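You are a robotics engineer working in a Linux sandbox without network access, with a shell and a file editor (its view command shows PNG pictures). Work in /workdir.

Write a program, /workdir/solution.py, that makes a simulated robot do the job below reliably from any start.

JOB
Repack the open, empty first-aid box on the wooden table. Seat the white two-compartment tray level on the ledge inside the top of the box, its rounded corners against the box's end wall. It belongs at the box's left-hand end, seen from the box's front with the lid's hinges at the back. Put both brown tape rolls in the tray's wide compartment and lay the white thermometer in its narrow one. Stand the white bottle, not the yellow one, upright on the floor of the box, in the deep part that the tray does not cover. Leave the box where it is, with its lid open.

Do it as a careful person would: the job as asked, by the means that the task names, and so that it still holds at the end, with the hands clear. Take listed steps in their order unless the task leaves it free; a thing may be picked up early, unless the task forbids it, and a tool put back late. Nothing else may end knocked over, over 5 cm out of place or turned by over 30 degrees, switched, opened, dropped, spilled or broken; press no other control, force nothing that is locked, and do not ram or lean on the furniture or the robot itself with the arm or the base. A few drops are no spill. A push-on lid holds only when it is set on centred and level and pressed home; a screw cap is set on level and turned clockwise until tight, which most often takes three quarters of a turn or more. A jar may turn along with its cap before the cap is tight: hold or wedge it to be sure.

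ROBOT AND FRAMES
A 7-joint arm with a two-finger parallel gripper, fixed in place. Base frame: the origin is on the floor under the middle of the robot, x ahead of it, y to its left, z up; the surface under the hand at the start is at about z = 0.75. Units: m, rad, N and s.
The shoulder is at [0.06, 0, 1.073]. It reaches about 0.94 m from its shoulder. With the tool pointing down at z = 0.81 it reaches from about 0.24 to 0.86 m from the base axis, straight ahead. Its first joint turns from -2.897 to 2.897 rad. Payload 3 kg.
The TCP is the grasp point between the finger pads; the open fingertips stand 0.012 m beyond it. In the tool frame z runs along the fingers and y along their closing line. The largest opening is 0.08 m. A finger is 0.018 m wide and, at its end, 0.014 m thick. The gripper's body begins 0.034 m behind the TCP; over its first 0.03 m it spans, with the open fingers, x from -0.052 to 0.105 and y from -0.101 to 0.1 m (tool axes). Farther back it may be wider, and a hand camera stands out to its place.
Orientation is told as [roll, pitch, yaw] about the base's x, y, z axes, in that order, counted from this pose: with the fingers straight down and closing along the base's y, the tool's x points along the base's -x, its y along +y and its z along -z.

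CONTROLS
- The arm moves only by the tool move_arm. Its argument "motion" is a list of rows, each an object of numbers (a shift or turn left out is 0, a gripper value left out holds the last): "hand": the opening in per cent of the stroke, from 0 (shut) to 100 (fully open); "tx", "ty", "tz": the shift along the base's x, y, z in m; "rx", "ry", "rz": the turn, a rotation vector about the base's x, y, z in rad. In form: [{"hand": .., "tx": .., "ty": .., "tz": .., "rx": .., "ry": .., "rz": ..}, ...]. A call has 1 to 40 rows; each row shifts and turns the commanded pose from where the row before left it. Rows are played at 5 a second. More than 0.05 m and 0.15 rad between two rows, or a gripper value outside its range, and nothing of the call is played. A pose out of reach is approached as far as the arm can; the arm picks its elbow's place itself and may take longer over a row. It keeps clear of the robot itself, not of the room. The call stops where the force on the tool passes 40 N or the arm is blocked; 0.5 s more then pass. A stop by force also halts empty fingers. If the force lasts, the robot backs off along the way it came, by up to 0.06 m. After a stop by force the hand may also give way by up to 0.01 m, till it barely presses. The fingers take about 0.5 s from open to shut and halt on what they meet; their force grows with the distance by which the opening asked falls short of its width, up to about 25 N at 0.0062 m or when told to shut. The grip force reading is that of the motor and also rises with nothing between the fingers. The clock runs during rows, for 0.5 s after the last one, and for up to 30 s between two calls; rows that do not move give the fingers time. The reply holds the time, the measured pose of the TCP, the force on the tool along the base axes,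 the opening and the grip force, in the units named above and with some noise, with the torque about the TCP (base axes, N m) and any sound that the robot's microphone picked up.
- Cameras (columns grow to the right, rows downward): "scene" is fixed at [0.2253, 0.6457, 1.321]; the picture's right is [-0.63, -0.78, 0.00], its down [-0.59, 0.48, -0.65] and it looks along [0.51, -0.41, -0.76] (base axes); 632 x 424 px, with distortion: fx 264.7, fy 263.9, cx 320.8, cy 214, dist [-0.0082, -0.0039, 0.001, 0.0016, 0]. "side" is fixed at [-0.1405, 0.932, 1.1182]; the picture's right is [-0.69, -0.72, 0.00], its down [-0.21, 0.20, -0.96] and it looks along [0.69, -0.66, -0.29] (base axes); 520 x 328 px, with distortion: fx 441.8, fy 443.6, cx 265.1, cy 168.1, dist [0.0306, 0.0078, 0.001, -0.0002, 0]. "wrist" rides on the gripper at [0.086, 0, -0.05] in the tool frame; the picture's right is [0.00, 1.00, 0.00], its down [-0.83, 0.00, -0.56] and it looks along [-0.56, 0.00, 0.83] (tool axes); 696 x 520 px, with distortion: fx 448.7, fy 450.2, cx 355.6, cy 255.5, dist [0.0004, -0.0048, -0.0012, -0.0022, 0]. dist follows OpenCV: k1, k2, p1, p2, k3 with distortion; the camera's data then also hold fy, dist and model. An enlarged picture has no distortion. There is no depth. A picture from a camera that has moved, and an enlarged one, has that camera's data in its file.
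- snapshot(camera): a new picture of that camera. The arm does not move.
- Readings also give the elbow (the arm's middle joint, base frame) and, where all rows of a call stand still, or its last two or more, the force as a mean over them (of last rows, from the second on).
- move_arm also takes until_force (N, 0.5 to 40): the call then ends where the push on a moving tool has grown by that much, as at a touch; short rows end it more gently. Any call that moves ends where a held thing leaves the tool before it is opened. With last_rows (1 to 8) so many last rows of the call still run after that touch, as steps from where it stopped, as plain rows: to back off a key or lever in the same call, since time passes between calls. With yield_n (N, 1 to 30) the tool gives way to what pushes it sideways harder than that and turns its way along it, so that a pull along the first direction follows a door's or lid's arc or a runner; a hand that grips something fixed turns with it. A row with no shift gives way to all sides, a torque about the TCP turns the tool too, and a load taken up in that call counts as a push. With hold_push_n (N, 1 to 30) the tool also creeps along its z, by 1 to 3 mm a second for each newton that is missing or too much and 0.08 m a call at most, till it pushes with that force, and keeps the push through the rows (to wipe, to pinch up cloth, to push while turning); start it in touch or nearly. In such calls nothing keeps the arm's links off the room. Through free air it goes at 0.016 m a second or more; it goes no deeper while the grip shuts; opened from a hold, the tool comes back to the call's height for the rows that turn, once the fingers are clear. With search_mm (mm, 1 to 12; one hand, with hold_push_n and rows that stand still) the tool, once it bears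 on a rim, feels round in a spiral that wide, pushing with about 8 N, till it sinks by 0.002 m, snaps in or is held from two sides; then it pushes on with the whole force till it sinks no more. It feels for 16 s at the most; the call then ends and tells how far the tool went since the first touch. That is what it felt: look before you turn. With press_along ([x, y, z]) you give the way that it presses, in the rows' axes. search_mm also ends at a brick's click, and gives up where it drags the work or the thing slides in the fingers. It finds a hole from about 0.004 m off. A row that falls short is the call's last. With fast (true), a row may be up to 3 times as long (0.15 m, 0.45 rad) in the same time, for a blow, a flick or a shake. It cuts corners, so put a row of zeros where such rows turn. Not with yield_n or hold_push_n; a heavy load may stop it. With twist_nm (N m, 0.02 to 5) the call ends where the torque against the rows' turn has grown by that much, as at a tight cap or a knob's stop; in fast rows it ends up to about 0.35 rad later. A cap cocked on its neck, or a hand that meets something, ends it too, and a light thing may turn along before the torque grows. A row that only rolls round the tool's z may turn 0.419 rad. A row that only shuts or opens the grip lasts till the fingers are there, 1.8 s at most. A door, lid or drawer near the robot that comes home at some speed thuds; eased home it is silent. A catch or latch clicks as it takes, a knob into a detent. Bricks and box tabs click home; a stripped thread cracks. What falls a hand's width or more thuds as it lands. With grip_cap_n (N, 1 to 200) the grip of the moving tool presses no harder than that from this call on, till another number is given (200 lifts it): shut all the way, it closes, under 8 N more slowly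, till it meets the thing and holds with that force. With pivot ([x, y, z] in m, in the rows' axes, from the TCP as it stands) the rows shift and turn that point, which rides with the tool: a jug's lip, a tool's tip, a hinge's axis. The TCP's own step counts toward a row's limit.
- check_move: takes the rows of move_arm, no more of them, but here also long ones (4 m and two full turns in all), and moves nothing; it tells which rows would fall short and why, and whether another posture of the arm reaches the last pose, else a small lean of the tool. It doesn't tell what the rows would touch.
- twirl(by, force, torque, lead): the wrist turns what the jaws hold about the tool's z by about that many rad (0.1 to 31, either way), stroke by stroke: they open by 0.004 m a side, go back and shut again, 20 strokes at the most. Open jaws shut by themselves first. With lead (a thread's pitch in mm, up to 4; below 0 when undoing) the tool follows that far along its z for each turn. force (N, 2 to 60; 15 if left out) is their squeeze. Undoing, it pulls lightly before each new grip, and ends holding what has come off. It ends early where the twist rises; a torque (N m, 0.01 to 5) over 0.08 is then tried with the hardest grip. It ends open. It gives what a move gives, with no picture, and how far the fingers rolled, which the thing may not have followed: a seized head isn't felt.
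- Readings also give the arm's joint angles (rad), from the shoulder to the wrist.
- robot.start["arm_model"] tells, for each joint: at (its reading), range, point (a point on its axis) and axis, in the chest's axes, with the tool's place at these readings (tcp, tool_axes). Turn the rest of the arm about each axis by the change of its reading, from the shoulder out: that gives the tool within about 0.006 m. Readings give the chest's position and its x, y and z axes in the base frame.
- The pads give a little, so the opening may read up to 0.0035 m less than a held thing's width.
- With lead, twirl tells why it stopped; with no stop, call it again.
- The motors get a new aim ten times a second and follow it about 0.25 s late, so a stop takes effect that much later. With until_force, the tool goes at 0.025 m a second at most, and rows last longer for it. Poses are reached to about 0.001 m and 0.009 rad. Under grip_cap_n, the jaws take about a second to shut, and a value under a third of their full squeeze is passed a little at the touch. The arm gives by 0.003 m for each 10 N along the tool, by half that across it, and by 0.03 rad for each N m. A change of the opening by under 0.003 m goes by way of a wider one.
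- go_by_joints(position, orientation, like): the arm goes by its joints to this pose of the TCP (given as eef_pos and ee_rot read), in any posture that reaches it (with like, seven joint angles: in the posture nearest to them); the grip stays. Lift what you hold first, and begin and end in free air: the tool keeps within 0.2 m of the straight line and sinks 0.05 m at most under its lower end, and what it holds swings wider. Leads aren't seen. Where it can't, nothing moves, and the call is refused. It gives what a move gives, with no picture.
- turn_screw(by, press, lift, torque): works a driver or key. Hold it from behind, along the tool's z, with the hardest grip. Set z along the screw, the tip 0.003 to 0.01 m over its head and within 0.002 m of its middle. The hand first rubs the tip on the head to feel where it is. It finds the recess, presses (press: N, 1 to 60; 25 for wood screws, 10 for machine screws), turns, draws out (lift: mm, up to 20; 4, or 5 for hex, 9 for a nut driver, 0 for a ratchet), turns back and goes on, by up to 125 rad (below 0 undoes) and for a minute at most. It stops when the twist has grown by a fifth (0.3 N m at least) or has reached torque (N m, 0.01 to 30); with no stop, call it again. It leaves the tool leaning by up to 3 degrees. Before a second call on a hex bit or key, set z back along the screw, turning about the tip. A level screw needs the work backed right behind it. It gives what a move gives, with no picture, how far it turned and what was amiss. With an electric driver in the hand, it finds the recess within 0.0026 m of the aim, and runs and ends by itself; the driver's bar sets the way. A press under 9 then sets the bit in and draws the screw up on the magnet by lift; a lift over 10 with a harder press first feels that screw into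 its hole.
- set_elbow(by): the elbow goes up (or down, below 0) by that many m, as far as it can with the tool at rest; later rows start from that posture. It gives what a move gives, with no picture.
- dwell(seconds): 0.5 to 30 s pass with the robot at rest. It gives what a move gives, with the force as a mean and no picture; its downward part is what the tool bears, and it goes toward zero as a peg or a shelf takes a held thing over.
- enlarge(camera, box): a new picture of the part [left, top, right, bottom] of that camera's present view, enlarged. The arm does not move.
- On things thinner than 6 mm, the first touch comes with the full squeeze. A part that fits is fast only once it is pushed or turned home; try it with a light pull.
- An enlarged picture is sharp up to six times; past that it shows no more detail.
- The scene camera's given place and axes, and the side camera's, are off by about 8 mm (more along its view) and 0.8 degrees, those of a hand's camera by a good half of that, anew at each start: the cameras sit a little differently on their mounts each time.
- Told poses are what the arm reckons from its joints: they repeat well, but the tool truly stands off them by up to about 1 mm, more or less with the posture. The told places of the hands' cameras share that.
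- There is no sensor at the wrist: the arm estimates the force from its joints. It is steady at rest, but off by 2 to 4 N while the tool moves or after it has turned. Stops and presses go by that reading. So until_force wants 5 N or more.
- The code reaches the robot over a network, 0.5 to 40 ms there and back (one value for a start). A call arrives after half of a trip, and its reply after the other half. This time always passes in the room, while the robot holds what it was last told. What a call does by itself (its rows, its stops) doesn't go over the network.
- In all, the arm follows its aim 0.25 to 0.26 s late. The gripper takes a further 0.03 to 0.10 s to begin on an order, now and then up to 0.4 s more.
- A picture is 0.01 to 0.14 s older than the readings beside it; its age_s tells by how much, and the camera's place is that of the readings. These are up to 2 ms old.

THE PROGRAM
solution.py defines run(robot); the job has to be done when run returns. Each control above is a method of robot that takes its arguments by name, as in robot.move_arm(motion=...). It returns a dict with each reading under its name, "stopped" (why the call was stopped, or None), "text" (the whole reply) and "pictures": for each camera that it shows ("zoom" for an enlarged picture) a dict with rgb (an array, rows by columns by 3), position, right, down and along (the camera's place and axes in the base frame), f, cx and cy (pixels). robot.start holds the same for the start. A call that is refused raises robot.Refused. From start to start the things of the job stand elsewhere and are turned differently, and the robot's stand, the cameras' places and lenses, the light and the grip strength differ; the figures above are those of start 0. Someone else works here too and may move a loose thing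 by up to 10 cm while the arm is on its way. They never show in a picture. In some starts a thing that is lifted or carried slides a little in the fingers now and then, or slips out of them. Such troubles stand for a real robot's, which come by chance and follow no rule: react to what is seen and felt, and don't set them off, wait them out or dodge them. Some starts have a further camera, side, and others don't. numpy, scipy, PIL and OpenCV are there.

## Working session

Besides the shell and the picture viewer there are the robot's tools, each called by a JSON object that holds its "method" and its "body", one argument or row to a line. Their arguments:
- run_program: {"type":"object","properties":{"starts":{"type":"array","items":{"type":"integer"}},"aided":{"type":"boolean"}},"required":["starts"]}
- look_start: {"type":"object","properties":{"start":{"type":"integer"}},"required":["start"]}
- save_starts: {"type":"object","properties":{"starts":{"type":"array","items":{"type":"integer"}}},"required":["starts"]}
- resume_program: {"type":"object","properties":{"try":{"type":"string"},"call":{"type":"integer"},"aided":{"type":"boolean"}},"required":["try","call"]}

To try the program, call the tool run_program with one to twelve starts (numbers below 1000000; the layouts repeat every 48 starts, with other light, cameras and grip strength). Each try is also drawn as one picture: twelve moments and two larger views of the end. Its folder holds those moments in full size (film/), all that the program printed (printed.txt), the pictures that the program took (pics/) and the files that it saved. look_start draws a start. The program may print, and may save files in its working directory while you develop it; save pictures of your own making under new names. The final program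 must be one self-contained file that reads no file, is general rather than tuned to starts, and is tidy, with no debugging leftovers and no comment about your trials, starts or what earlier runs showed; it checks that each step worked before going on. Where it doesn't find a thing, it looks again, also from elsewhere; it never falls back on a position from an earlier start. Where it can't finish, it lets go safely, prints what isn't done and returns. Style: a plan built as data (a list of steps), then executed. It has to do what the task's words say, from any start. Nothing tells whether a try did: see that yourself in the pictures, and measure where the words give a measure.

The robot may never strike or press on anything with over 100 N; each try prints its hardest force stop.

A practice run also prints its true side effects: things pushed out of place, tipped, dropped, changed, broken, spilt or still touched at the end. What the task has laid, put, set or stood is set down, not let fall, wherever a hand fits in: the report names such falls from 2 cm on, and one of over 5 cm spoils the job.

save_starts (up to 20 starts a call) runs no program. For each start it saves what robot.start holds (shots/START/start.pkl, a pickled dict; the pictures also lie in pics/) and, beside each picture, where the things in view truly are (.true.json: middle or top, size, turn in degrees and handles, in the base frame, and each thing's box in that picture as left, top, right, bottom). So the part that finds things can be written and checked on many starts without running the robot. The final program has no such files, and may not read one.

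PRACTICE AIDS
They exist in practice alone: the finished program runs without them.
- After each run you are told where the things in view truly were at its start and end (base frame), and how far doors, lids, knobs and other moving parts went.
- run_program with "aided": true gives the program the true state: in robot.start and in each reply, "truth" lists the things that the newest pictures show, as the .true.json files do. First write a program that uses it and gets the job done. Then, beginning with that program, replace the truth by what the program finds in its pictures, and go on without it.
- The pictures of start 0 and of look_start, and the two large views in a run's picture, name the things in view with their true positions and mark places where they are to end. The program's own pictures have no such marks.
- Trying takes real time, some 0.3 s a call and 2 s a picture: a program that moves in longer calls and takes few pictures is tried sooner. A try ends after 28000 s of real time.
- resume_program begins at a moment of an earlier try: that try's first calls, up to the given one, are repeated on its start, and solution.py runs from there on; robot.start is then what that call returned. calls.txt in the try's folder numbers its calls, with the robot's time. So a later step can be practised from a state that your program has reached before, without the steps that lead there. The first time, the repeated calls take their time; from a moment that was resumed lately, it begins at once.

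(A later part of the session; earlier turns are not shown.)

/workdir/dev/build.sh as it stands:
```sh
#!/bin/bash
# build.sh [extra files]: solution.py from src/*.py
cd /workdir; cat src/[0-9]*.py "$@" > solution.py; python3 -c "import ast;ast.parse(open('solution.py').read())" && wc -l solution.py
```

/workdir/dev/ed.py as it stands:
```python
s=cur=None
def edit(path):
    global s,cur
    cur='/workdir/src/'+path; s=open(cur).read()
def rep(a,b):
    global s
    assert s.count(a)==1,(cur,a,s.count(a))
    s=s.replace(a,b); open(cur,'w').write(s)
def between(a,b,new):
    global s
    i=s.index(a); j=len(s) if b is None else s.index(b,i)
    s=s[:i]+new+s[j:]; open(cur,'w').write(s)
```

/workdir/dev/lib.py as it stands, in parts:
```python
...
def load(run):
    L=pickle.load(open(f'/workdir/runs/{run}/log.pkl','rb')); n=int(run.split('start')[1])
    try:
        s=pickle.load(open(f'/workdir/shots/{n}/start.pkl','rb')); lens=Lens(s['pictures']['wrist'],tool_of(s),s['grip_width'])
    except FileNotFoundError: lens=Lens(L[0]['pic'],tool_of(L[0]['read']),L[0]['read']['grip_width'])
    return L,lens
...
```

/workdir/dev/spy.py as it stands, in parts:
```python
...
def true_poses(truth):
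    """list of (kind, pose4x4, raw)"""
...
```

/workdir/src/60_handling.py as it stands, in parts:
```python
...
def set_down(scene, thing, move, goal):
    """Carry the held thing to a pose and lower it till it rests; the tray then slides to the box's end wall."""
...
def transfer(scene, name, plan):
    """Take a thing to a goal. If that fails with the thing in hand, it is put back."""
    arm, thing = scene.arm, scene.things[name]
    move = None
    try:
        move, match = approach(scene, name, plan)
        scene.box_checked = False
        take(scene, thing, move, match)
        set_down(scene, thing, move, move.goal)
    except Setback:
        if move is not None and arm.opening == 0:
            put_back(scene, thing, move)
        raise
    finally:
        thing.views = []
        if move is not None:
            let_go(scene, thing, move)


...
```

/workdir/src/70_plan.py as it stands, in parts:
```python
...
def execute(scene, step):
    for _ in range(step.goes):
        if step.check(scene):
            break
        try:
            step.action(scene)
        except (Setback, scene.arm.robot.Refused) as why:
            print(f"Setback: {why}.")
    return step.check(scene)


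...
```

```bash
cd /workdir; sed -n 1,48p runs/030_start101/notes.txt | cut -c1-230; echo; sed -n 1,45p runs/030_start122/notes.txt | cut -c1-230
```

```text
   0     0s p0  survey 
   [call 8 t=7.5] stopped=None force=[0.2, -1.5, 1.5] ['out of reach, approached as far as the arm can: row 1']
   [call 12 t=13.5] stopped=None force=[0.1, 0.4, -1.9] ['out of reach, approached as far as the arm can: row 1']
   [call 16 t=17.5] stopped=None force=[-0.9, 1.3, -2.1] ['out of reach, approached as far as the arm can: row 1']
  18    18s p5  candidates tray: [(0.93, [52, 39]), (0.37, [60, -17])]
  18    18s p5  calibrate tray
   [call 23 t=38.2] stopped=None force=[0.5, -1.7, 3.3] ['out of reach, approached as far as the arm can: row 1']
  25    39s p7  calibrate tray: True err [-1.1  0.2  0.5] yaw -0.3 tilt 0/0 lens [-0.3  1.4 -4.3] [0.93, 0.98, 0.97, 0.98, 0.93]
  25    39s p7  search box
  25    39s p7   candidates box: [(0.67, [78, 24]), (0.31, [32, 77]), (0.31, [43, -57])]
  28    48s p8   sight box box: True match 0.77 n 2 err [-0.5  1.1  0. ] yaw -0.2 tilt 0/None
  28    48s p8  calibrate tray
   [call 30 t=56.5] stopped=None force=[2.0, -1.8, 4.8] ['out of reach, approached as far as the arm can: row 1']
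  38    67s p11 calibrate tray: True err [-1.1 -0.3  0.5] yaw -0.1 tilt 0/0 lens [-3.  -0.6 -5.1] [0.95, 0.98, 0.97, 0.98, 0.95, 0.95, 0.95, 0.99]
  38    67s p11 search first roll
  38    67s p11  candidates first roll: [(0.76, [44, 17]), (0.66, [47, 63])]
  38    67s p11 search second roll
  38    67s p11  candidates second roll: [(0.66, [47, 63])]
  41    74s p12  sight second roll roll: True match 0.91 n 2 err [1.4 1.  0.5] tilt 0/0
  41    74s p12 search thermometer
  41    74s p12  candidates thermometer: [(0.97, [34, 36]), (0.32, [67, -20]), (0.31, [62, -11])]
  41    74s p12 search bottle
  41    74s p12  candidates bottle: [(0.66, [25, 40]), (0.38, [22, 41]), (0.31, [25, 44])]
  44    94s p13  sight bottle bottle: True match 0.87 n 2 err [-0.5  0.8  2. ] tilt 0/0
  44    94s p13 look_into_box 
  47   100s p14  sight box box: True match 0.82 n 3 err [-0.1  0.6  0. ] yaw -0.1 tilt 0/None
  47   100s p14 best_move tray: grip [19.  0. 24.] z [ 0.   0.2 -1. ] goal [77.8 29.3 81.4]
  47   100s p14 approach tray
  47   100s p14  best_move tray: grip [19.  0. 24.] z [ 0.   0.2 -1. ] goal [77.8 29.3 81.4]
  50   106s p15  sight tray tray: True match 0.99 n 6 err [-1.  -0.3  0.5] yaw -0.2 tilt 0/0
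  50   106s p15  best_move tray: grip [19.  0. 24.] z [ 0.   0.2 -1. ] goal [77.8 29.3 81.4]
  50   106s p15 take tray
  55   110s p16    unmoved? match 0.71/0.59 shift 0.1 n 203 err [-1.  -0.3  0.5] yaw -0.2 tilt 0/0
  57   114s p16  feel_down : left -1.1 w 22.6
  59   115s p17    unmoved? match 0.98/0.49 shift 0.5 n 160 err [-1.  -0.3  0.5] yaw -0.2 tilt 0/0
  60   116s p17  way_out : [0. 0. 0.]
  61   118s p17 set_down tray
  67   128s p17  feel_down : left 2.0 w 2.8
  69   130s p17  feel_down : left 2.3 w 2.8
  69   130s p17 let_go tray
  71   133s p17 look_into_box 
  74   142s p18  sight box box: True match 0.82 n 4 err [0.7 0.5 0. ] yaw -0.1 tilt 0/None
  74   142s p18  sight tray tray: True match 0.77 n 1 err [ 0.3  0.9 -0.5] yaw -0.2 tilt 0/0
  74   142s p18   seat off [-1.   0.3  0. ] yaw -0.0
  74   142s p18 best_move roll: grip [ 0.  0. 23.] z [-0.3  0.  -1. ] goal [79.  31.5 81.7]
  74   142s p18 approach first roll
  74   142s p18  best_move roll: grip [ 0.  0. 23.] z [-0.3  0.  -1. ] goal [79.  31.5 81.7]
  77   146s p19  sight first roll roll: True match 0.88 n 2 err [ 0.2 -0.3  0.5] tilt 0/0

   0     0s p0  survey 
   [call 8 t=8.3] stopped=None force=[-3.9, -2.0, -1.7] ['out of reach, approached as far as the arm can: row 1']
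   [call 12 t=14.4] stopped=None force=[-0.7, 0.4, 0.2] ['out of reach, approached as far as the arm can: row 1']
  14    15s p4  candidates tray: [(0.97, [43, 60])]
  14    15s p4  calibrate tray
  20    34s p6  calibrate tray: True err [-2.6  0.7  0.5] yaw 0.5 tilt 0/0 lens [ 0.6  3.5 -1.5] [0.96, 0.97, 0.95, 0.98]
  20    34s p6  search box
  20    34s p6   candidates box: [(0.61, [27, 81]), (0.31, [79, 42]), (0.3, [-2, 78])]
  23    41s p7   sight box box: True match 0.84 n 2 err [0.3 3.3 0. ] yaw -0.0 tilt 0/None
  23    41s p7  calibrate tray
   [call 25 t=49.3] stopped=None force=[-4.7, -1.6, -1.2] ['out of reach, approached as far as the arm can: row 1']
  33    62s p10 calibrate tray: True err [-1.6  0.9  0.5] yaw 0.2 tilt 0/0 lens [ 0.8  3.3 -2.2] [0.96, 0.97, 0.94, 0.98, 0.98, 0.99, 0.99]
  33    62s p10 search first roll
  33    62s p10  candidates first roll: [(0.8, [23, 33]), (0.77, [56, 45])]
  33    62s p10 search second roll
  33    62s p10  candidates second roll: [(0.77, [56, 45])]
  33    62s p10 search thermometer
  33    62s p10  candidates thermometer: [(0.95, [41, 28])]
  33    62s p10 search bottle
  33    62s p10  candidates bottle: [(0.74, [53, 33]), (0.48, [56, 36]), (0.4, [52, 30])]
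  33    62s p10 look_into_box 
  36    82s p11  sight box box: True match 0.77 n 3 err [-0.   2.8  0. ] yaw -0.2 tilt 0/None
  36    82s p11 best_move tray: grip [19.  0. 24.] z [ 0.   0.1 -1. ] goal [23.2 76.8 81.4]
  36    82s p11 approach tray
  36    82s p11  best_move tray: grip [19.  0. 24.] z [ 0.   0.1 -1. ] goal [23.2 76.8 81.4]
  39    88s p12  sight tray tray: True match 0.99 n 6 err [-1.6  0.9  0.5] yaw 0.2 tilt 0/0
  39    88s p12  best_move tray: grip [19.  0. 24.] z [ 0.   0.1 -1. ] goal [23.2 76.8 81.4]
  39    88s p12 take tray
  43    92s p13    unmoved? match 0.97/0.59 shift 1.9 n 153 err [-1.6  0.9  0.5] yaw 0.2 tilt 0/0
  45    95s p13  feel_down : left 0.6 w 22.2
  47    96s p14    unmoved? match 0.96/0.49 shift 0.5 n 41 err [-1.6  0.9  0.5] yaw 0.2 tilt 0/0
  48    97s p14  way_out : [0. 0. 0.]
  49    99s p14 set_down tray
  53   109s p14  feel_down : left 2.5 w 2.6
   [call 55 t=111.2] stopped=stopped in row 1: the force on the tool changed by as much as was asked; the commanded pose now lies on the row's line, as far along as the tool got force=[0.7, -0.4, 0.5] []
  55   111s p14  feel_down : left 2.6 w 2.6
  55   111s p14 let_go tray
  57   114s p14 look_into_box 
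  60   116s p15  sight box box: True match 0.61 n 4 err [1.2 3.7 0. ] yaw 0.7 tilt 0/None
  60   116s p15  sight tray tray: True match 0.78 n 1 err [-0.7  2.4 -0.5] yaw 0.2 tilt 0/0
  60   116s p15   seat off [-1.3  0.   0. ] yaw 0.5
  60   116s p15 best_move roll: grip [ 0.  0. 23.] z [ 0.3  0.  -1. ] goal [20.3 76.4 81.7]
  60   116s p15 approach first roll
  60   116s p15  best_move roll: grip [ 0.  0. 23.] z [ 0.3  0.  -1. ] goal [20.3 76.4 81.7]
  63   122s p16  sight first roll roll: True match 0.95 n 2 err [-0.1  0.1  0.5] tilt 0/0
```

```bash
cd /workdir; sed -n 48,135p runs/030_start101/notes.txt | grep -v -E "best_move|unmoved|approach|take " | cut -c1-230; python3 - <<'PYEOF'
import sys,pickle,numpy as np
sys.path.append('/workdir/dev')
from spy import true_poses
np.set_printoptions(suppress=True,precision=3,linewidth=200)
for e in pickle.load(open('/workdir/runs/030_start101/log.pkl','rb')):
    tp={k:T for k,T,r in true_poses(e['truth'])}
    if 'box' in tp: print(e['call'],e['tag'],tp['box'][:3,3])
PYEOF
```

```text
  77   146s p19  sight first roll roll: True match 0.88 n 2 err [ 0.2 -0.3  0.5] tilt 0/0
  83   153s p20  feel_down : left 0.4 w 53.9
  86   155s p21  way_out : [0. 0. 0.]
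  87   156s p21 set_down roll
  93   168s p21  feel_down : left 2.8 w 34.1
  93   168s p21 let_go roll
  95   170s p21 look_into_box 
  98   178s p22  sight box box: True match 0.70 n 5 err [0.5 1.3 0. ] yaw 0.7 tilt 0/None
  98   178s p22  sight tray tray: True match 0.77 n 2 err [ 0.   0.6 -0.5] yaw -0.2 tilt 0/0
  98   178s p22  sight first roll roll: True match 0.96 n 1 err [-1.  -0.4 -0.5] tilt 0/0
  98   178s p22   seat off [-1.  0.  0.] yaw 0.0
 101   185s p23  sight second roll roll: True match 0.91 n 3 err [1.3 0.2 0.5] tilt 0/0
 109   193s p24  feel_down : left -0.2 w 53.9
 112   196s p25  way_out : [0. 0. 0.]
 113   197s p25 set_down roll
 119   207s p25  feel_down : left 2.4 w 34.1
 119   207s p25 let_go roll
 121   210s p25 look_into_box 
 124   215s p26  sight box box: True match 0.82 n 6 err [0.2 1.  0. ] yaw 0.5 tilt 0/None
 124   215s p26  sight tray tray: True match 0.80 n 3 err [-0.4  0.7 -0.5] yaw -0.5 tilt 0/0
 124   215s p26  sight first roll roll: True match 0.95 n 2 err [-1.1 -0.5 -0.5] tilt 0/0
 124   215s p26  sight second roll roll: True match 0.94 n 1 err [ 0.6  0.8 -0.5] tilt 0/0
 124   215s p26   seat off [-1.   0.2  0. ] yaw 0.0
 127   220s p27  sight thermometer thermometer: True match 0.95 n 2 err [0.2 0.4 0.5] yaw 0.4 tilt 0/0
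 135   228s p28  feel_down : left 0.5 w 35.7
 138   231s p29  way_out : [0. 0. 0.]
 139   232s p29 set_down thermometer
 145   242s p30  feel_down : left 0.8 w 18.9
 145   242s p30 let_go thermometer
 147   246s p30 look_into_box 
 150   248s p31  sight box box: True match 0.83 n 1 err [-0.1  0.5  0. ] yaw -0.0 tilt 0/None
 150   248s p31  sight tray tray: True match 0.82 n 1 err [-0.3  0.4 -0.5] yaw 0.2 tilt 0/0
 150   248s p31  sight first roll roll: True match 0.95 n 1 err [-1.1 -0.7 -0.5] tilt 0/0
 150   248s p31  sight second roll roll: True match 0.94 n 1 err [ 0.4  1.2 -0.5] tilt 0/0
 150   248s p31  sight thermometer thermometer: True match 0.75 n 1 err [ 5.1 -0.3 -0.5] yaw 0.5 tilt 0/0
 150   248s p31   seat off [-0.6 -0.1 -0. ] yaw -0.7
 153   257s p32  sight bottle bottle: True match 0.78 n 3 err [-0.4  0.1  2. ] tilt 0/0
 159   265s p33  feel_down : left 0.2 w 49.9
 162   267s p34  way_out : [0. 0. 0.]
 163   269s p34 set_down bottle
 169   279s p34  feel_down : left 3.2 w 25.1
 169   279s p34 let_go bottle
 171   282s p34 look_into_box 
 174   287s p35  sight box box: True match 0.83 n 2 err [-0.1  0.6  0. ] yaw -0.1 tilt 0/None
 174   287s p35  sight tray tray: True match 0.83 n 2 err [-0.2  0.5 -0.5] yaw 0.2 tilt 0/0
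 174   287s p35  sight first roll roll: True match 0.95 n 2 err [-1.2 -0.8 -0.5] tilt 0/0
 174   287s p35  sight second roll roll: True match 0.94 n 2 err [ 0.5  1.2 -0.5] tilt 0/0
 174   287s p35  sight thermometer thermometer: True match 0.93 n 1 err [-0.8 -0.2 -0.5] yaw 0.4 tilt 0/0
 174   287s p35  sight bottle bottle: True match 0.70 n 1 err [0.9 0.4 2. ] tilt 0/0
 174   287s p35   seat off [-0.6 -0.1 -0. ] yaw -0.7
The box is packed.
cpu 39 rss 234
3 survey  [0.778 0.239 0.75 ]
6 survey  [0.778 0.239 0.75 ]
10 survey  [0.778 0.239 0.75 ]
14 survey  [0.778 0.239 0.75 ]
18 survey  [0.778 0.239 0.75 ]
21 calibrate tray [0.778 0.239 0.75 ]
25 calibrate tray [0.778 0.239 0.75 ]
28 search box [0.778 0.239 0.75 ]
32 calibrate tray [0.778 0.239 0.75 ]
35 calibrate tray [0.778 0.239 0.75 ]
38 calibrate tray [0.778 0.239 0.75 ]
41 search second roll [0.778 0.239 0.75 ]
44 search bottle [0.778 0.239 0.75 ]
47 look_into_box  [0.778 0.239 0.75 ]
50 approach tray [0.778 0.239 0.75 ]
55 take tray [0.778 0.239 0.75 ]
59 take tray [0.778 0.239 0.75 ]
74 look_into_box  [0.778 0.24  0.75 ]
77 approach first roll [0.778 0.24  0.75 ]
81 take roll [0.778 0.24  0.75 ]
85 take roll [0.778 0.24  0.75 ]
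98 look_into_box  [0.777 0.24  0.75 ]
101 approach second roll [0.777 0.24  0.75 ]
107 take roll [0.777 0.24  0.75 ]
111 take roll [0.777 0.24  0.75 ]
124 look_into_box  [0.777 0.24  0.75 ]
127 approach thermometer [0.777 0.24  0.75 ]
133 take thermometer [0.777 0.24  0.75 ]
137 take thermometer [0.777 0.24  0.75 ]
142 set_down thermometer [0.777 0.24  0.75 ]
150 look_into_box  [0.771 0.24  0.75 ]
153 approach bottle [0.771 0.24  0.75 ]
157 take bottle [0.771 0.24  0.75 ]
161 take bottle [0.771 0.24  0.75 ]
174 look_into_box  [0.771 0.24  0.75 ]
```

```bash
cd /workdir; grep -n "best_move thermo" runs/030_start101/notes.txt; python3 - <<'PYEOF'
import sys,pickle,numpy as np
np.set_printoptions(suppress=True,precision=4,linewidth=200)
for m in pickle.load(open('/workdir/runs/030_start101/moves.pkl','rb')):
    if 138<=m['call']<=150:
        r=m['read']; print(m['call'],m['tag'],m['name'],r['t'],r['eef_pos'],r['ee_rot'],r['contact_force'],r['grip_width'],r['stopped'])
PYEOF
sed -n 138,152p runs/030_start101/calls.txt | cut -c1-260; ls runs/030_start101/film runs/030_start101/pics | head -80 | tr '\n' ' '
```

```text
82: 124   215s p26 best_move thermometer: grip [-46.    0.   14.3] z [ 0.1 -0.  -1. ] goal [77.3 25.4 83.6]
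84: 124   215s p26  best_move thermometer: grip [-46.    0.   14.3] z [ 0.1 -0.  -1. ] goal [77.3 25.4 83.6]
86: 127   220s p27  best_move thermometer: grip [-46.    0.   14.3] z [ 0.1 -0.  -1. ] goal [77.3 25.4 83.6]
138 take thermometer move_arm 230.7 [0.3634, 0.4019, 0.7648] [-0.002, 0.138, 1.096] [0.3, 0.6, 2.4] 0.0192 None
139 take thermometer move_arm 232.2 [0.3623, 0.4015, 0.8642] [-0.003, 0.136, 1.094] [0.1, -0.8, -0.6] 0.0192 None
140 set_down thermometer move_arm 236.9 [0.8112, 0.2541, 0.9812] [-0.009, -0.232, 0.012] [0.9, 0.6, -2.0] 0.0189 None
141 set_down thermometer dwell 237.9 [0.8111, 0.2541, 0.981] [-0.009, -0.232, 0.012] [1.3, 0.7, -1.7] 0.0189 None
143 set_down thermometer move_arm 239.2 [0.8114, 0.2537, 0.9111] [-0.009, -0.232, 0.012] [0.8, 1.4, -1.5] 0.0189 None
144 set_down thermometer move_arm 240.0 [0.8105, 0.2542, 0.9107] [-0.003, -0.225, 0.013] [0.5, 1.0, -1.6] 0.0189 None
145 set_down thermometer move_arm 242.5 [0.8108, 0.2547, 0.8649] [0.005, -0.223, 0.011] [1.9, 1.1, 2.2] 0.0189 None
146 let_go thermometer move_arm 244.0 [0.8105, 0.2547, 0.8639] [0.004, -0.223, 0.011] [-0.8, -0.5, 0.3] 0.027 None
147 let_go thermometer move_arm 245.7 [0.81, 0.2544, 0.9789] [0.005, -0.223, 0.011] [0.0, 0.4, -0.2] 0.027 None
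148 look_into_box  move_arm 247.3 [0.7616, 0.2407, 1.0218] [0.002, 0.177, 0.007] [-1.5, 0.4, -0.5] 0.0797 None
149 look_into_box  dwell 248.3 [0.7615, 0.2407, 1.0219] [0.002, 0.177, 0.007] [-1.3, -0.5, 0.1] 0.0797 None
138 230.7 s move_arm
139 232.2 s move_arm
140 236.9 s move_arm
141 237.9 s dwell
142 237.9 s snapshot
143 239.2 s move_arm
144 240.0 s move_arm
145 242.5 s move_arm
146 244.0 s move_arm
147 245.7 s move_arm
148 247.3 s move_arm
149 248.3 s dwell
150 248.3 s snapshot
151 256.4 s move_arm
152 257.4 s dwell
runs/030_start101/film: 00_0s.png 01_18s.png 02_47s.png 03_67s.png 04_99s.png 05_118s.png 06_133s.png 07_156s.png 08_187s.png 09_219s.png 10_260s.png 11_290s.png  runs/030_start101/pics: 000_scene.json 000_scene.png 000_side.json 000_side.png 000_wrist.json 000_wrist.png 003_wrist.json 003_wrist.png 006_wrist.json 006_wrist.png 011_wrist.json 011_wrist.png 016_wrist.json 016_wrist.png 021_wrist.json 021_wrist.png 025_wrist.json 025_wrist.png 030_wrist.json 030_wrist.png 034_wrist.json 034_wrist.png 039_wrist.json 039_wrist.png 043_wrist.json 043_wrist.png 047_wrist.json 047_wrist.png 051_wrist.json 051_wrist.png 055_wrist.json 055_wrist.png 059_wrist.json 059_wrist.png 063_wrist.json 063_wrist.png 068_wrist.json 068_wrist.png 073_wrist.json 073_wrist.png 092_wrist.json 092_wrist.png 095_wrist.json 095_wrist.png 100_wrist.json 100_wrist.png 104_wrist.json 104_wrist.png 120_wrist.json 120_wrist.png 123_wrist.json 123_wrist.png 130_wrist.json 130_wrist.png 134_wrist.json 134_wrist.png 149_wrist.json 149_wrist.png 153_wrist.json 153_wrist.png 159_wrist.json 159_wrist.png 163_wrist.json 163_wrist.png 169_wrist.json 
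```

```bash
cd /workdir; grep -l Traceback runs/*/notes.txt runs/*/printed.txt 2>/dev/null; cd dev; python3 - <<'PYEOF'
import ed
ed.edit('60_handling.py')
ed.rep("""        set_down(scene, thing, move, move.goal)
    except Setback:
""","""        set_down(scene, thing, move, move.goal)
    except Exception:
""")
ed.edit('70_plan.py')
ed.rep("""        except (Setback, scene.arm.robot.Refused) as why:
""","""        except (Setback, scene.arm.robot.Refused, ValueError, cv2.error) as why:
""")
PYEOF
cd /workdir; dev/build.sh; grep -n -E "open\(|pickle|truth|import " solution.py; cp solution.py dev/final_v2.py
```

```text
runs/003_start0/printed.txt
runs/019_start31/printed.txt
runs/020_start13/printed.txt
1766 solution.py
7:from dataclasses import dataclass, field, replace
8:from functools import lru_cache, partial
9:from itertools import product
10:from typing import Callable
12:import cv2
13:import numpy as np
14:from scipy.ndimage import gaussian_filter1d, map_coordinates
15:from scipy.spatial.transform import Rotation
```

```bash
cd /workdir; for f in runs/019_start31/printed.txt runs/020_start13/printed.txt; do tail -n 6 $f | cut -c1-200; done
```

```text
  File "solution.py", line 3, in run
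    print(r["eef_pos"], r["ee_rot"], r["grip_width"], r["contact_force"])
          ~^^^^^^^^^^^
KeyError: 'eef_pos'
  File "solution.py", line 3, in run
    print(r["eef_pos"], r["ee_rot"], r["grip_width"], r["contact_force"])
          ~^^^^^^^^^^^
KeyError: 'eef_pos'
```

{"method": "run_program", "body": {
  "starts": [36,37,38,39,40,41,42,43,44,45,46,47]
}}

```text
start 36: the program ran to its end; ended at 305 s after 187 calls; force stops 0; side effects: none; picture: runs/031_start36/film.png
truly, at the start (base frame, m): lift-out tray middle [0.524, 0.33, 0.766], turned 6.0 degrees; first-aid box ledge top [0.777, 0.294, 0.814], turned -89.0 degrees; plaster tape roll middle [0.532, 0.633, 0.762], turned 74.0 degrees; wide tray well top [0.504, 0.328, 0.753], turned 6.0 degrees; plaster tape roll middle [0.241, 0.252, 0.762], turned -115.0 degrees; digital thermometer middle [0.284, 0.568, 0.755], turned -141.0 degrees; narrow tray well top [0.564, 0.334, 0.753], turned 6.0 degrees; alcohol bottle middle [0.402, 0.472, 0.806], turned -154.0 degrees; first-aid box well top [0.779, 0.183, 0.753], turned -89.0 degrees; bottle cap middle [0.402, 0.472, 0.857], turned -154.0 degrees
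truly, at the end (base frame, m): lift-out tray middle [0.776, 0.292, 0.831], turned -89.0 degrees; first-aid box ledge top [0.776, 0.295, 0.814], turned -90.0 degrees; plaster tape roll middle [0.793, 0.314, 0.83], turned 80.0 degrees; wide tray well top [0.775, 0.312, 0.817], turned -89.0 degrees; plaster tape roll middle [0.738, 0.314, 0.83], turned -6.0 degrees; digital thermometer middle [0.773, 0.251, 0.823], turned -179.0 degrees; narrow tray well top [0.776, 0.252, 0.817], turned -89.0 degrees; alcohol bottle middle [0.776, 0.181, 0.809], turned 158.0 degrees; first-aid box well top [0.776, 0.184, 0.753], turned -90.0 degrees; long wrapped bandage middle [0.517, 0.084, 0.762]; torn foil wrapper middle [0.612, 0.031, 0.753], its own corners [[0.592, 0.101, 0.75], [0.531, 0.041, 0.762], [0.636, -0.049, 0.77], [0.684, 0.022, 0.759]], 100% lying open; torn paper sleeve middle [0.641, 0.064, 0.754], its own corners [[0.612, 0.088, 0.754], [0.63, 0.032, 0.759], [0.674, 0.042, 0.765], [0.654, 0.098, 0.76]], 100% lying open; paper scrap middle [0.578, -0.033, 0.754], its own corners [[0.557, -0.039, 0.75], [0.589, -0.052, 0.75], [0.593, -0.03, 0.755], [0.568, -0.014, 0.75]], 100% lying open; bottle cap middle [0.776, 0.181, 0.86], turned 158.0 degrees; bottle cap middle [0.76, -0.043, 0.839], turned -58.0 degrees; clear case lid middle [0.559, -0.148, 0.778], turned to -0.0 degrees (shut 0.0, open 95.0)
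truly, parts that move: clear case lid turns from 0 (shut) to 95 (open) degrees: -0 at the start, -0 to -0 on the way, -0 at the end; red latch turns from 0 (shut) to 70 (open) degrees: 70.7 at the start, 70.7 to 70.7 on the way, 70.7 at the end; first-aid box lid turns from 0 (shut) to 90 (open) degrees: 107.7 at the start, 107.7 to 108.8 on the way, 108.8 at the end; red carry handle turns from 0 (shut) to 90 (open) degrees: 0.3 at the start, 0.3 to 0.4 on the way, 0.4 at the end; thermometer button slides from 0 (shut) to 1 (open) mm: -0 at the start, -0 to -0 on the way, -0 at the end
Setback: the thermometer has moved.
The box is packed.

start 37: the program ran to its end; ended at 338 s after 196 calls; force stops 0; side effects: none; picture: runs/031_start37/film.png
truly, at the start (base frame, m): lift-out tray middle [0.619, 0.247, 0.766], turned 113.0 degrees; first-aid box ledge top [0.827, 0.294, 0.814], turned -89.0 degrees; plaster tape roll middle [0.588, 0.419, 0.762], turned 43.0 degrees; wide tray well top [0.627, 0.228, 0.753], turned 113.0 degrees; plaster tape roll middle [0.297, 0.237, 0.762], turned 177.0 degrees; digital thermometer middle [0.458, 0.299, 0.755], turned 93.0 degrees; narrow tray well top [0.604, 0.284, 0.753], turned 113.0 degrees; alcohol bottle middle [0.386, 0.227, 0.806], turned 141.0 degrees; bottle cap middle [0.386, 0.227, 0.857], turned 141.0 degrees; long wrapped bandage middle [0.567, 0.084, 0.762]; thermometer button middle [0.461, 0.246, 0.762], slid to -0.0 (shut 0.0, open 0.001); paper scrap middle [0.628, -0.033, 0.754], its own corners [[0.607, -0.039, 0.75], [0.639, -0.052, 0.75], [0.643, -0.03, 0.755], [0.618, -0.014, 0.75]], 100% lying open; torn foil wrapper middle [0.662, 0.031, 0.753], its own corners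 [[0.642, 0.101, 0.75], [0.581, 0.041, 0.762], [0.686, -0.049, 0.77], [0.734, 0.022, 0.759]], 100% lying open; torn paper sleeve middle [0.691, 0.064, 0.754], its own corners [[0.662, 0.088, 0.754], [0.68, 0.032, 0.759], [0.724, 0.042, 0.765], [0.704, 0.097, 0.76]], 100% lying open; clear case lid middle [0.609, -0.148, 0.778], turned to -0.0 degrees (shut 0.0, open 95.0); iodine swab sachet middle [0.62, -0.131, 0.758]
truly, at the end (base frame, m): lift-out tray middle [0.829, 0.292, 0.831], turned -89.0 degrees; first-aid box ledge top [0.828, 0.295, 0.814], turned -90.0 degrees; plaster tape roll middle [0.787, 0.313, 0.83], turned 15.0 degrees; wide tray well top [0.828, 0.312, 0.817], turned -89.0 degrees; plaster tape roll middle [0.847, 0.315, 0.83], turned -119.0 degrees; digital thermometer middle [0.827, 0.25, 0.823], turned -179.0 degrees; narrow tray well top [0.83, 0.252, 0.817], turned -89.0 degrees; alcohol bottle middle [0.831, 0.181, 0.809], turned -83.0 degrees; long wrapped bandage middle [0.567, 0.084, 0.762]; torn foil wrapper middle [0.662, 0.031, 0.753], its own corners [[0.642, 0.101, 0.75], [0.581, 0.041, 0.762], [0.686, -0.049, 0.77], [0.734, 0.022, 0.759]], 100% lying open; paper scrap middle [0.628, -0.033, 0.754], its own corners [[0.607, -0.039, 0.75], [0.639, -0.052, 0.75], [0.643, -0.03, 0.755], [0.618, -0.014, 0.75]], 100% lying open; torn paper sleeve middle [0.691, 0.064, 0.754], its own corners [[0.662, 0.088, 0.754], [0.68, 0.032, 0.759], [0.724, 0.042, 0.765], [0.704, 0.097, 0.76]], 100% lying open; bottle cap middle [0.831, 0.181, 0.86], turned -83.0 degrees; clear case lid middle [0.609, -0.148, 0.778], turned to -0.0 degrees (shut 0.0, open 95.0)
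truly, parts that move: thermometer button slides from 0 (shut) to 1 (open) mm: -0 at the start, -0 to -0 on the way, -0 at the end; clear case lid turns from 0 (shut) to 95 (open) degrees: -0 at the start, -0 to -0 on the way, -0 at the end; red latch turns from 0 (shut) to 70 (open) degrees: 70.7 at the start, 70.7 to 70.7 on the way, 70.7 at the end; first-aid box lid turns from 0 (shut) to 90 (open) degrees: 107.7 at the start, 107.7 to 107.9 on the way, 107.9 at the end; red carry handle turns from 0 (shut) to 90 (open) degrees: 0.3 at the start, 0.3 to 0.4 on the way, 0.4 at the end
The box is packed.

start 38: the program ran to its end; ended at 600 s after 390 calls; force stops 0; side effects: thermometer on the floor; picture: runs/031_start38/film.png
truly, at the start (base frame, m): lift-out tray middle [0.466, 0.303, 0.766], turned 79.0 degrees; first-aid box ledge top [0.777, 0.344, 0.814], turned -89.0 degrees; plaster tape roll middle [0.528, 0.631, 0.762], turned 3.0 degrees; wide tray well top [0.462, 0.283, 0.753], turned 79.0 degrees; plaster tape roll middle [0.428, 0.522, 0.762], turned 173.0 degrees; digital thermometer middle [0.242, 0.573, 0.755], turned 17.0 degrees; narrow tray well top [0.474, 0.342, 0.753], turned 79.0 degrees; alcohol bottle middle [0.301, 0.291, 0.806], turned -20.0 degrees; first-aid box well top [0.779, 0.233, 0.753], turned -89.0 degrees; clear case lid middle [0.559, -0.098, 0.778], turned to -0.0 degrees (shut 0.0, open 95.0); iodine swab sachet middle [0.57, -0.081, 0.758]; clear plastic case middle [0.559, -0.098, 0.761], turned -118.0 degrees; alcohol swab sachet middle [0.546, -0.123, 0.756]; alcohol swab sachet middle [0.575, -0.075, 0.756]; cough syrup carton middle [0.615, -0.134, 0.771], turned -28.0 degrees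; paper scrap middle [0.578, 0.017, 0.754], its own corners [[0.557, 0.011, 0.75], [0.589, -0.002, 0.75], [0.593, 0.02, 0.755], [0.568, 0.036, 0.75]], 100% lying open
truly, at the end (base frame, m): lift-out tray middle [0.777, 0.342, 0.831], turned -89.0 degrees; first-aid box ledge top [0.776, 0.345, 0.814], turned -90.0 degrees; plaster tape roll middle [0.74, 0.364, 0.83], turned -53.0 degrees; wide tray well top [0.777, 0.362, 0.817], turned -89.0 degrees; plaster tape roll middle [0.794, 0.365, 0.83], turned -145.0 degrees; digital thermometer middle [0.468, 0.676, 0.005], turned -3.0 degrees; narrow tray well top [0.777, 0.302, 0.817], turned -89.0 degrees; alcohol bottle middle [0.778, 0.231, 0.809], turned 98.0 degrees; clear case lid middle [0.559, -0.098, 0.778], turned to -0.0 degrees (shut 0.0, open 95.0); alcohol swab sachet middle [0.546, -0.123, 0.756]; clear plastic case middle [0.559, -0.098, 0.761], turned -118.0 degrees; iodine swab sachet middle [0.571, -0.081, 0.758]; cough syrup carton middle [0.614, -0.134, 0.771], turned -28.0 degrees; alcohol swab sachet middle [0.575, -0.075, 0.756]; carton flap middle [0.649, -0.07, 0.771], turned to -0.0 degrees (shut 0.0, open 88.0); paper scrap middle [0.578, 0.017, 0.754], its own corners [[0.557, 0.011, 0.75], [0.589, -0.002, 0.75], [0.593, 0.02, 0.755], [0.568, 0.036, 0.75]], 100% lying open
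truly, parts that move: clear case lid turns from 0 (shut) to 95 (open) degrees: -0 at the start, -0 to -0 on the way, -0 at the end; red latch turns from 0 (shut) to 70 (open) degrees: 70.7 at the start, 70.7 to 70.7 on the way, 70.7 at the end; first-aid box lid turns from 0 (shut) to 90 (open) degrees: 107.7 at the start, 107.7 to 108.4 on the way, 108.4 at the end; red carry handle turns from 0 (shut) to 90 (open) degrees: 0.3 at the start, 0.3 to 0.3 on the way, 0.3 at the end; thermometer button slides from 0 (shut) to 1 (open) mm: -0 at the start, -0 to -0 on the way, -0 at the end; carton flap turns from 0 (shut) to 88 (open) degrees: -0 at the start, -0 to -0 on the way, -0 at the end
Setback: the arm was held up (stopped in row 2: the held thing left the tool; the commanded pose is now the measured one).
Setback: the fingers met something at the thermometer.
Setback: the thermometer has moved.
Setback: the thermometer is not where it was.
Setback: the thermometer has moved.
Setback: the thermometer is not where it was.
Setback: the thermometer is not where it was.
Setback: the arm was held up (stopped in row 1: the held thing left the tool; the commanded pose is now the measured one).
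Setback: the fingers met something at the thermometer.
Setback: the thermometer has moved.
Setback: the thermometer is not where it was.
Setback: the thermometer is not where it was.
Setback: the thermometer is not where it was.
Setback: the thermometer is not where it was.
Setback: the fingers met something at the thermometer.
Setback: the thermometer is not where it was.
Not done: lay the thermometer in the narrow compartment.

start 39: the program ran to its end; ended at 291 s after 171 calls; force stops 0; side effects: none; picture: runs/031_start39/film.png
truly, at the start (base frame, m): lift-out tray middle [0.587, 0.288, 0.766], turned -30.0 degrees; first-aid box ledge top [0.827, 0.294, 0.814], turned -89.0 degrees; plaster tape roll middle [0.733, 0.51, 0.762], turned -170.0 degrees; wide tray well top [0.57, 0.298, 0.753], turned -30.0 degrees; plaster tape roll middle [0.264, 0.555, 0.762], turned 33.0 degrees; digital thermometer middle [0.301, 0.459, 0.755], turned 2.0 degrees; narrow tray well top [0.622, 0.268, 0.753], turned -30.0 degrees; alcohol bottle middle [0.276, 0.223, 0.806], turned 20.0 degrees; bottle cap middle [0.276, 0.223, 0.857], turned 20.0 degrees; long wrapped bandage middle [0.566, 0.084, 0.762]; torn foil wrapper middle [0.662, 0.031, 0.753], its own corners [[0.642, 0.102, 0.75], [0.581, 0.041, 0.762], [0.686, -0.049, 0.77], [0.734, 0.022, 0.759]], 100% lying open; paper scrap middle [0.628, -0.033, 0.754], its own corners [[0.607, -0.039, 0.75], [0.639, -0.052, 0.75], [0.643, -0.03, 0.755], [0.618, -0.014, 0.75]], 100% lying open; torn paper sleeve middle [0.691, 0.064, 0.754], its own corners [[0.662, 0.088, 0.754], [0.68, 0.032, 0.759], [0.724, 0.042, 0.765], [0.704, 0.098, 0.76]], 100% lying open; clear case lid middle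 [0.61, -0.148, 0.778], turned to -0.0 degrees (shut 0.0, open 95.0); alcohol swab sachet middle [0.625, -0.125, 0.756]; iodine swab sachet middle [0.62, -0.131, 0.758]
truly, at the end (base frame, m): lift-out tray middle [0.826, 0.295, 0.831], turned -90.0 degrees; first-aid box ledge top [0.826, 0.296, 0.814], turned -90.0 degrees; plaster tape roll middle [0.82, 0.316, 0.83], turned -156.0 degrees; wide tray well top [0.826, 0.315, 0.817], turned -90.0 degrees; plaster tape roll middle [0.778, 0.318, 0.83], turned 14.0 degrees; digital thermometer middle [0.823, 0.254, 0.823], turned -179.0 degrees; narrow tray well top [0.827, 0.255, 0.817], turned -90.0 degrees; alcohol bottle middle [0.827, 0.183, 0.809], turned 127.0 degrees; long wrapped bandage middle [0.566, 0.084, 0.762]; torn foil wrapper middle [0.662, 0.031, 0.753], its own corners [[0.642, 0.102, 0.75], [0.581, 0.041, 0.762], [0.686, -0.049, 0.77], [0.734, 0.022, 0.759]], 100% lying open; paper scrap middle [0.628, -0.033, 0.754], its own corners [[0.607, -0.039, 0.75], [0.639, -0.052, 0.75], [0.643, -0.03, 0.755], [0.618, -0.014, 0.75]], 100% lying open; torn paper sleeve middle [0.691, 0.064, 0.754], its own corners [[0.662, 0.088, 0.754], [0.68, 0.032, 0.759], [0.724, 0.042, 0.765], [0.704, 0.098, 0.76]], 100% lying open; bottle cap middle [0.827, 0.183, 0.86], turned 127.0 degrees; clear case lid middle [0.61, -0.148, 0.778], turned to -0.0 degrees (shut 0.0, open 95.0)
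truly, parts that move: clear case lid turns from 0 (shut) to 95 (open) degrees: -0 at the start, -0 to -0 on the way, -0 at the end; thermometer button slides from 0 (shut) to 1 (open) mm: -0 at the start, -0 to -0 on the way, -0 at the end; red latch turns from 0 (shut) to 70 (open) degrees: 70.7 at the start, 70.7 to 70.7 on the way, 70.7 at the end; first-aid box lid turns from 0 (shut) to 90 (open) degrees: 107.7 at the start, 107.7 to 108.9 on the way, 108.9 at the end; red carry handle turns from 0 (shut) to 90 (open) degrees: 0.3 at the start, 0.3 to 0.4 on the way, 0.4 at the end
The box is packed.

start 40: the program ran to its end; ended at 285 s after 174 calls; force stops 0; side effects: none; picture: runs/031_start40/film.png
truly, at the start (base frame, m): lift-out tray middle [0.6, 0.247, 0.766], turned -101.0 degrees; first-aid box ledge top [0.827, 0.294, 0.814], turned -89.0 degrees; plaster tape roll middle [0.581, 0.632, 0.762], turned -94.0 degrees; wide tray well top [0.604, 0.267, 0.753], turned -101.0 degrees; plaster tape roll middle [0.433, 0.635, 0.762], turned 56.0 degrees; digital thermometer middle [0.313, 0.497, 0.755], turned 63.0 degrees; narrow tray well top [0.592, 0.208, 0.753], turned -101.0 degrees; alcohol bottle middle [0.333, 0.112, 0.806], turned 103.0 degrees; bottle cap middle [0.333, 0.112, 0.857], turned 103.0 degrees; long wrapped bandage middle [0.566, 0.084, 0.762]; paper scrap middle [0.628, -0.033, 0.754], its own corners [[0.607, -0.039, 0.75], [0.639, -0.052, 0.75], [0.643, -0.03, 0.755], [0.618, -0.014, 0.75]], 100% lying open; clear case lid middle [0.61, -0.148, 0.778], turned to -0.0 degrees (shut 0.0, open 95.0); iodine swab sachet middle [0.62, -0.131, 0.758]; torn foil wrapper middle [0.662, 0.031, 0.753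], its own corners [[0.642, 0.102, 0.75], [0.581, 0.041, 0.762], [0.686, -0.049, 0.77], [0.734, 0.022, 0.759]], 100% lying open; clear plastic case middle [0.609, -0.148, 0.761], turned -118.0 degrees; alcohol swab sachet middle [0.625, -0.125, 0.756]
truly, at the end (base frame, m): lift-out tray middle [0.828, 0.293, 0.831], turned -89.0 degrees; first-aid box ledge top [0.827, 0.295, 0.814], turned -90.0 degrees; plaster tape roll middle [0.792, 0.313, 0.83], turned -172.0 degrees; wide tray well top [0.828, 0.313, 0.817], turned -89.0 degrees; plaster tape roll middle [0.84, 0.314, 0.83], turned 105.0 degrees; digital thermometer middle [0.825, 0.252, 0.823], turned -180.0 degrees; narrow tray well top [0.828, 0.253, 0.817], turned -89.0 degrees; alcohol bottle middle [0.828, 0.182, 0.809], turned -132.0 degrees; long wrapped bandage middle [0.566, 0.084, 0.762]; torn foil wrapper middle [0.662, 0.031, 0.753], its own corners [[0.642, 0.102, 0.75], [0.581, 0.041, 0.762], [0.686, -0.049, 0.77], [0.734, 0.022, 0.759]], 100% lying open; paper scrap middle [0.628, -0.033, 0.754], its own corners [[0.607, -0.039, 0.75], [0.639, -0.052, 0.75], [0.643, -0.03, 0.755], [0.618, -0.014, 0.75]], 100% lying open; torn paper sleeve middle [0.691, 0.064, 0.754], its own corners [[0.662, 0.088, 0.754], [0.68, 0.032, 0.759], [0.724, 0.042, 0.765], [0.704, 0.098, 0.76]], 100% lying open; bottle cap middle [0.828, 0.182, 0.86], turned -132.0 degrees; clear case lid middle [0.61, -0.148, 0.778], turned to -0.0 degrees (shut 0.0, open 95.0)
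truly, parts that move: clear case lid turns from 0 (shut) to 95 (open) degrees: -0 at the start, -0 to -0 on the way, -0 at the end; thermometer button slides from 0 (shut) to 1 (open) mm: -0 at the start, -0 to -0 on the way, -0 at the end; red latch turns from 0 (shut) to 70 (open) degrees: 70.7 at the start, 70.7 to 70.7 on the way, 70.7 at the end; first-aid box lid turns from 0 (shut) to 90 (open) degrees: 107.7 at the start, 107.7 to 108 on the way, 108 at the end; red carry handle turns from 0 (shut) to 90 (open) degrees: 0.3 at the start, 0.3 to 0.3 on the way, 0.3 at the end
The box is packed.

start 41: the program ran to its end; ended at 282 s after 168 calls; force stops 0; side effects: none; picture: runs/031_start41/film.png
truly, at the start (base frame, m): lift-out tray middle [0.54, 0.182, 0.766], turned 85.0 degrees; first-aid box ledge top [0.777, 0.244, 0.814], turned -89.0 degrees; plaster tape roll middle [0.466, 0.321, 0.762], turned -80.0 degrees; wide tray well top [0.538, 0.162, 0.753], turned 85.0 degrees; plaster tape roll middle [0.255, 0.296, 0.762], turned 50.0 degrees; digital thermometer middle [0.336, 0.583, 0.755], turned -103.0 degrees; narrow tray well top [0.543, 0.222, 0.753], turned 85.0 degrees; alcohol bottle middle [0.402, 0.178, 0.806], turned -161.0 degrees; bottle cap middle [0.402, 0.178, 0.857], turned -161.0 degrees; long wrapped bandage middle [0.516, 0.034, 0.762]; paper scrap middle [0.578, -0.083, 0.754], its own corners [[0.557, -0.089, 0.75], [0.589, -0.102, 0.75], [0.593, -0.08, 0.755], [0.568, -0.064, 0.75]], 100% lying open; torn foil wrapper middle [0.612, -0.019, 0.753], its own corners [[0.592, 0.052, 0.75], [0.531, -0.009, 0.762], [0.636, -0.099, 0.77], [0.684, -0.028, 0.759]], 100% lying open; clear case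 lid middle [0.56, -0.198, 0.778], turned to -0.0 degrees (shut 0.0, open 95.0); iodine swab sachet middle [0.57, -0.181, 0.758]; alcohol swab sachet middle [0.575, -0.175, 0.756]; torn paper sleeve middle [0.641, 0.014, 0.754], its own corners [[0.612, 0.038, 0.754], [0.63, -0.018, 0.759], [0.674, -0.008, 0.765], [0.654, 0.048, 0.76]], 100% lying open
truly, at the end (base frame, m): lift-out tray middle [0.778, 0.244, 0.831], turned -89.0 degrees; first-aid box ledge top [0.778, 0.246, 0.814], turned -90.0 degrees; plaster tape roll middle [0.795, 0.267, 0.83], turned -114.0 degrees; wide tray well top [0.778, 0.264, 0.817], turned -89.0 degrees; plaster tape roll middle [0.744, 0.265, 0.83], turned 149.0 degrees; digital thermometer middle [0.774, 0.204, 0.823], turned -179.0 degrees; narrow tray well top [0.779, 0.204, 0.817], turned -89.0 degrees; alcohol bottle middle [0.779, 0.133, 0.809], turned -28.0 degrees; long wrapped bandage middle [0.516, 0.034, 0.762]; bottle cap middle [0.779, 0.133, 0.86], turned -28.0 degrees; torn foil wrapper middle [0.612, -0.019, 0.753], its own corners [[0.592, 0.052, 0.75], [0.531, -0.009, 0.762], [0.636, -0.099, 0.77], [0.684, -0.028, 0.759]], 100% lying open; torn paper sleeve middle [0.641, 0.014, 0.754], its own corners [[0.612, 0.038, 0.754], [0.63, -0.018, 0.759], [0.674, -0.008, 0.765], [0.654, 0.048, 0.76]], 100% lying open; paper scrap middle [0.578, -0.083, 0.754], its own corners [[0.557, -0.089, 0.75], [0.589, -0.102, 0.75], [0.593, -0.08, 0.755], [0.568, -0.064, 0.75]], 100% lying open; bottle cap middle [0.76, -0.093, 0.839], turned -58.0 degrees; paper scrap middle [0.737, 0.054, 0.753], its own corners [[0.738, 0.077, 0.751], [0.717, 0.049, 0.751], [0.735, 0.032, 0.753], [0.754, 0.059, 0.75]], 100% lying open; first-aid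 box middle [0.78, 0.191, 0.802], turned -90.0 degrees
truly, parts that move: clear case lid turns from 0 (shut) to 95 (open) degrees: -0 at the start, -0 to -0 on the way, -0 at the end; red latch turns from 0 (shut) to 70 (open) degrees: 70.7 at the start, 70.7 to 70.7 on the way, 70.7 at the end; first-aid box lid turns from 0 (shut) to 90 (open) degrees: 107.7 at the start, 107.7 to 108.1 on the way, 108.1 at the end; red carry handle turns from 0 (shut) to 90 (open) degrees: 0.3 at the start, 0.3 to 0.3 on the way, 0.3 at the end; thermometer button slides from 0 (shut) to 1 (open) mm: -0 at the start, -0 to -0 on the way, -0 at the end
The box is packed.

start 42: the program ran to its end; ended at 398 s after 253 calls; force stops 0; side effects: none; picture: runs/031_start42/film.png
truly, at the start (base frame, m): lift-out tray middle [0.271, -0.577, 0.766], turned -93.0 degrees; first-aid box ledge top [0.294, -0.777, 0.814], turned -179.0 degrees; plaster tape roll middle [0.644, -0.508, 0.762], turned 109.0 degrees; wide tray well top [0.272, -0.557, 0.753], turned -93.0 degrees; plaster tape roll middle [0.371, -0.266, 0.762], turned 175.0 degrees; digital thermometer middle [0.553, -0.374, 0.755], turned 95.0 degrees; narrow tray well top [0.269, -0.617, 0.753], turned -93.0 degrees; alcohol bottle middle [0.15, -0.356, 0.806], turned 180.0 degrees; bottle cap middle [0.15, -0.356, 0.857], turned -180.0 degrees; long wrapped bandage middle [0.084, -0.516, 0.762]; paper scrap middle [-0.033, -0.578, 0.754], its own corners [[-0.039, -0.557, 0.75], [-0.052, -0.589, 0.75], [-0.03, -0.593, 0.755], [-0.014, -0.568, 0.75]], 100% lying open; clear case lid middle [-0.148, -0.56, 0.778], turned to -0.0 degrees (shut 0.0, open 95.0); torn foil wrapper middle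 [0.031, -0.612, 0.753], its own corners [[0.102, -0.592, 0.75], [0.041, -0.531, 0.762], [-0.049, -0.636, 0.77], [0.022, -0.684, 0.759]], 100% lying open; iodine swab sachet middle [-0.131, -0.57, 0.758]; alcohol swab sachet middle [-0.125, -0.575, 0.756]; torn paper sleeve middle [0.064, -0.641, 0.754], its own corners [[0.088, -0.612, 0.754], [0.032, -0.63, 0.759], [0.042, -0.674, 0.765], [0.098, -0.654, 0.76]], 100% lying open
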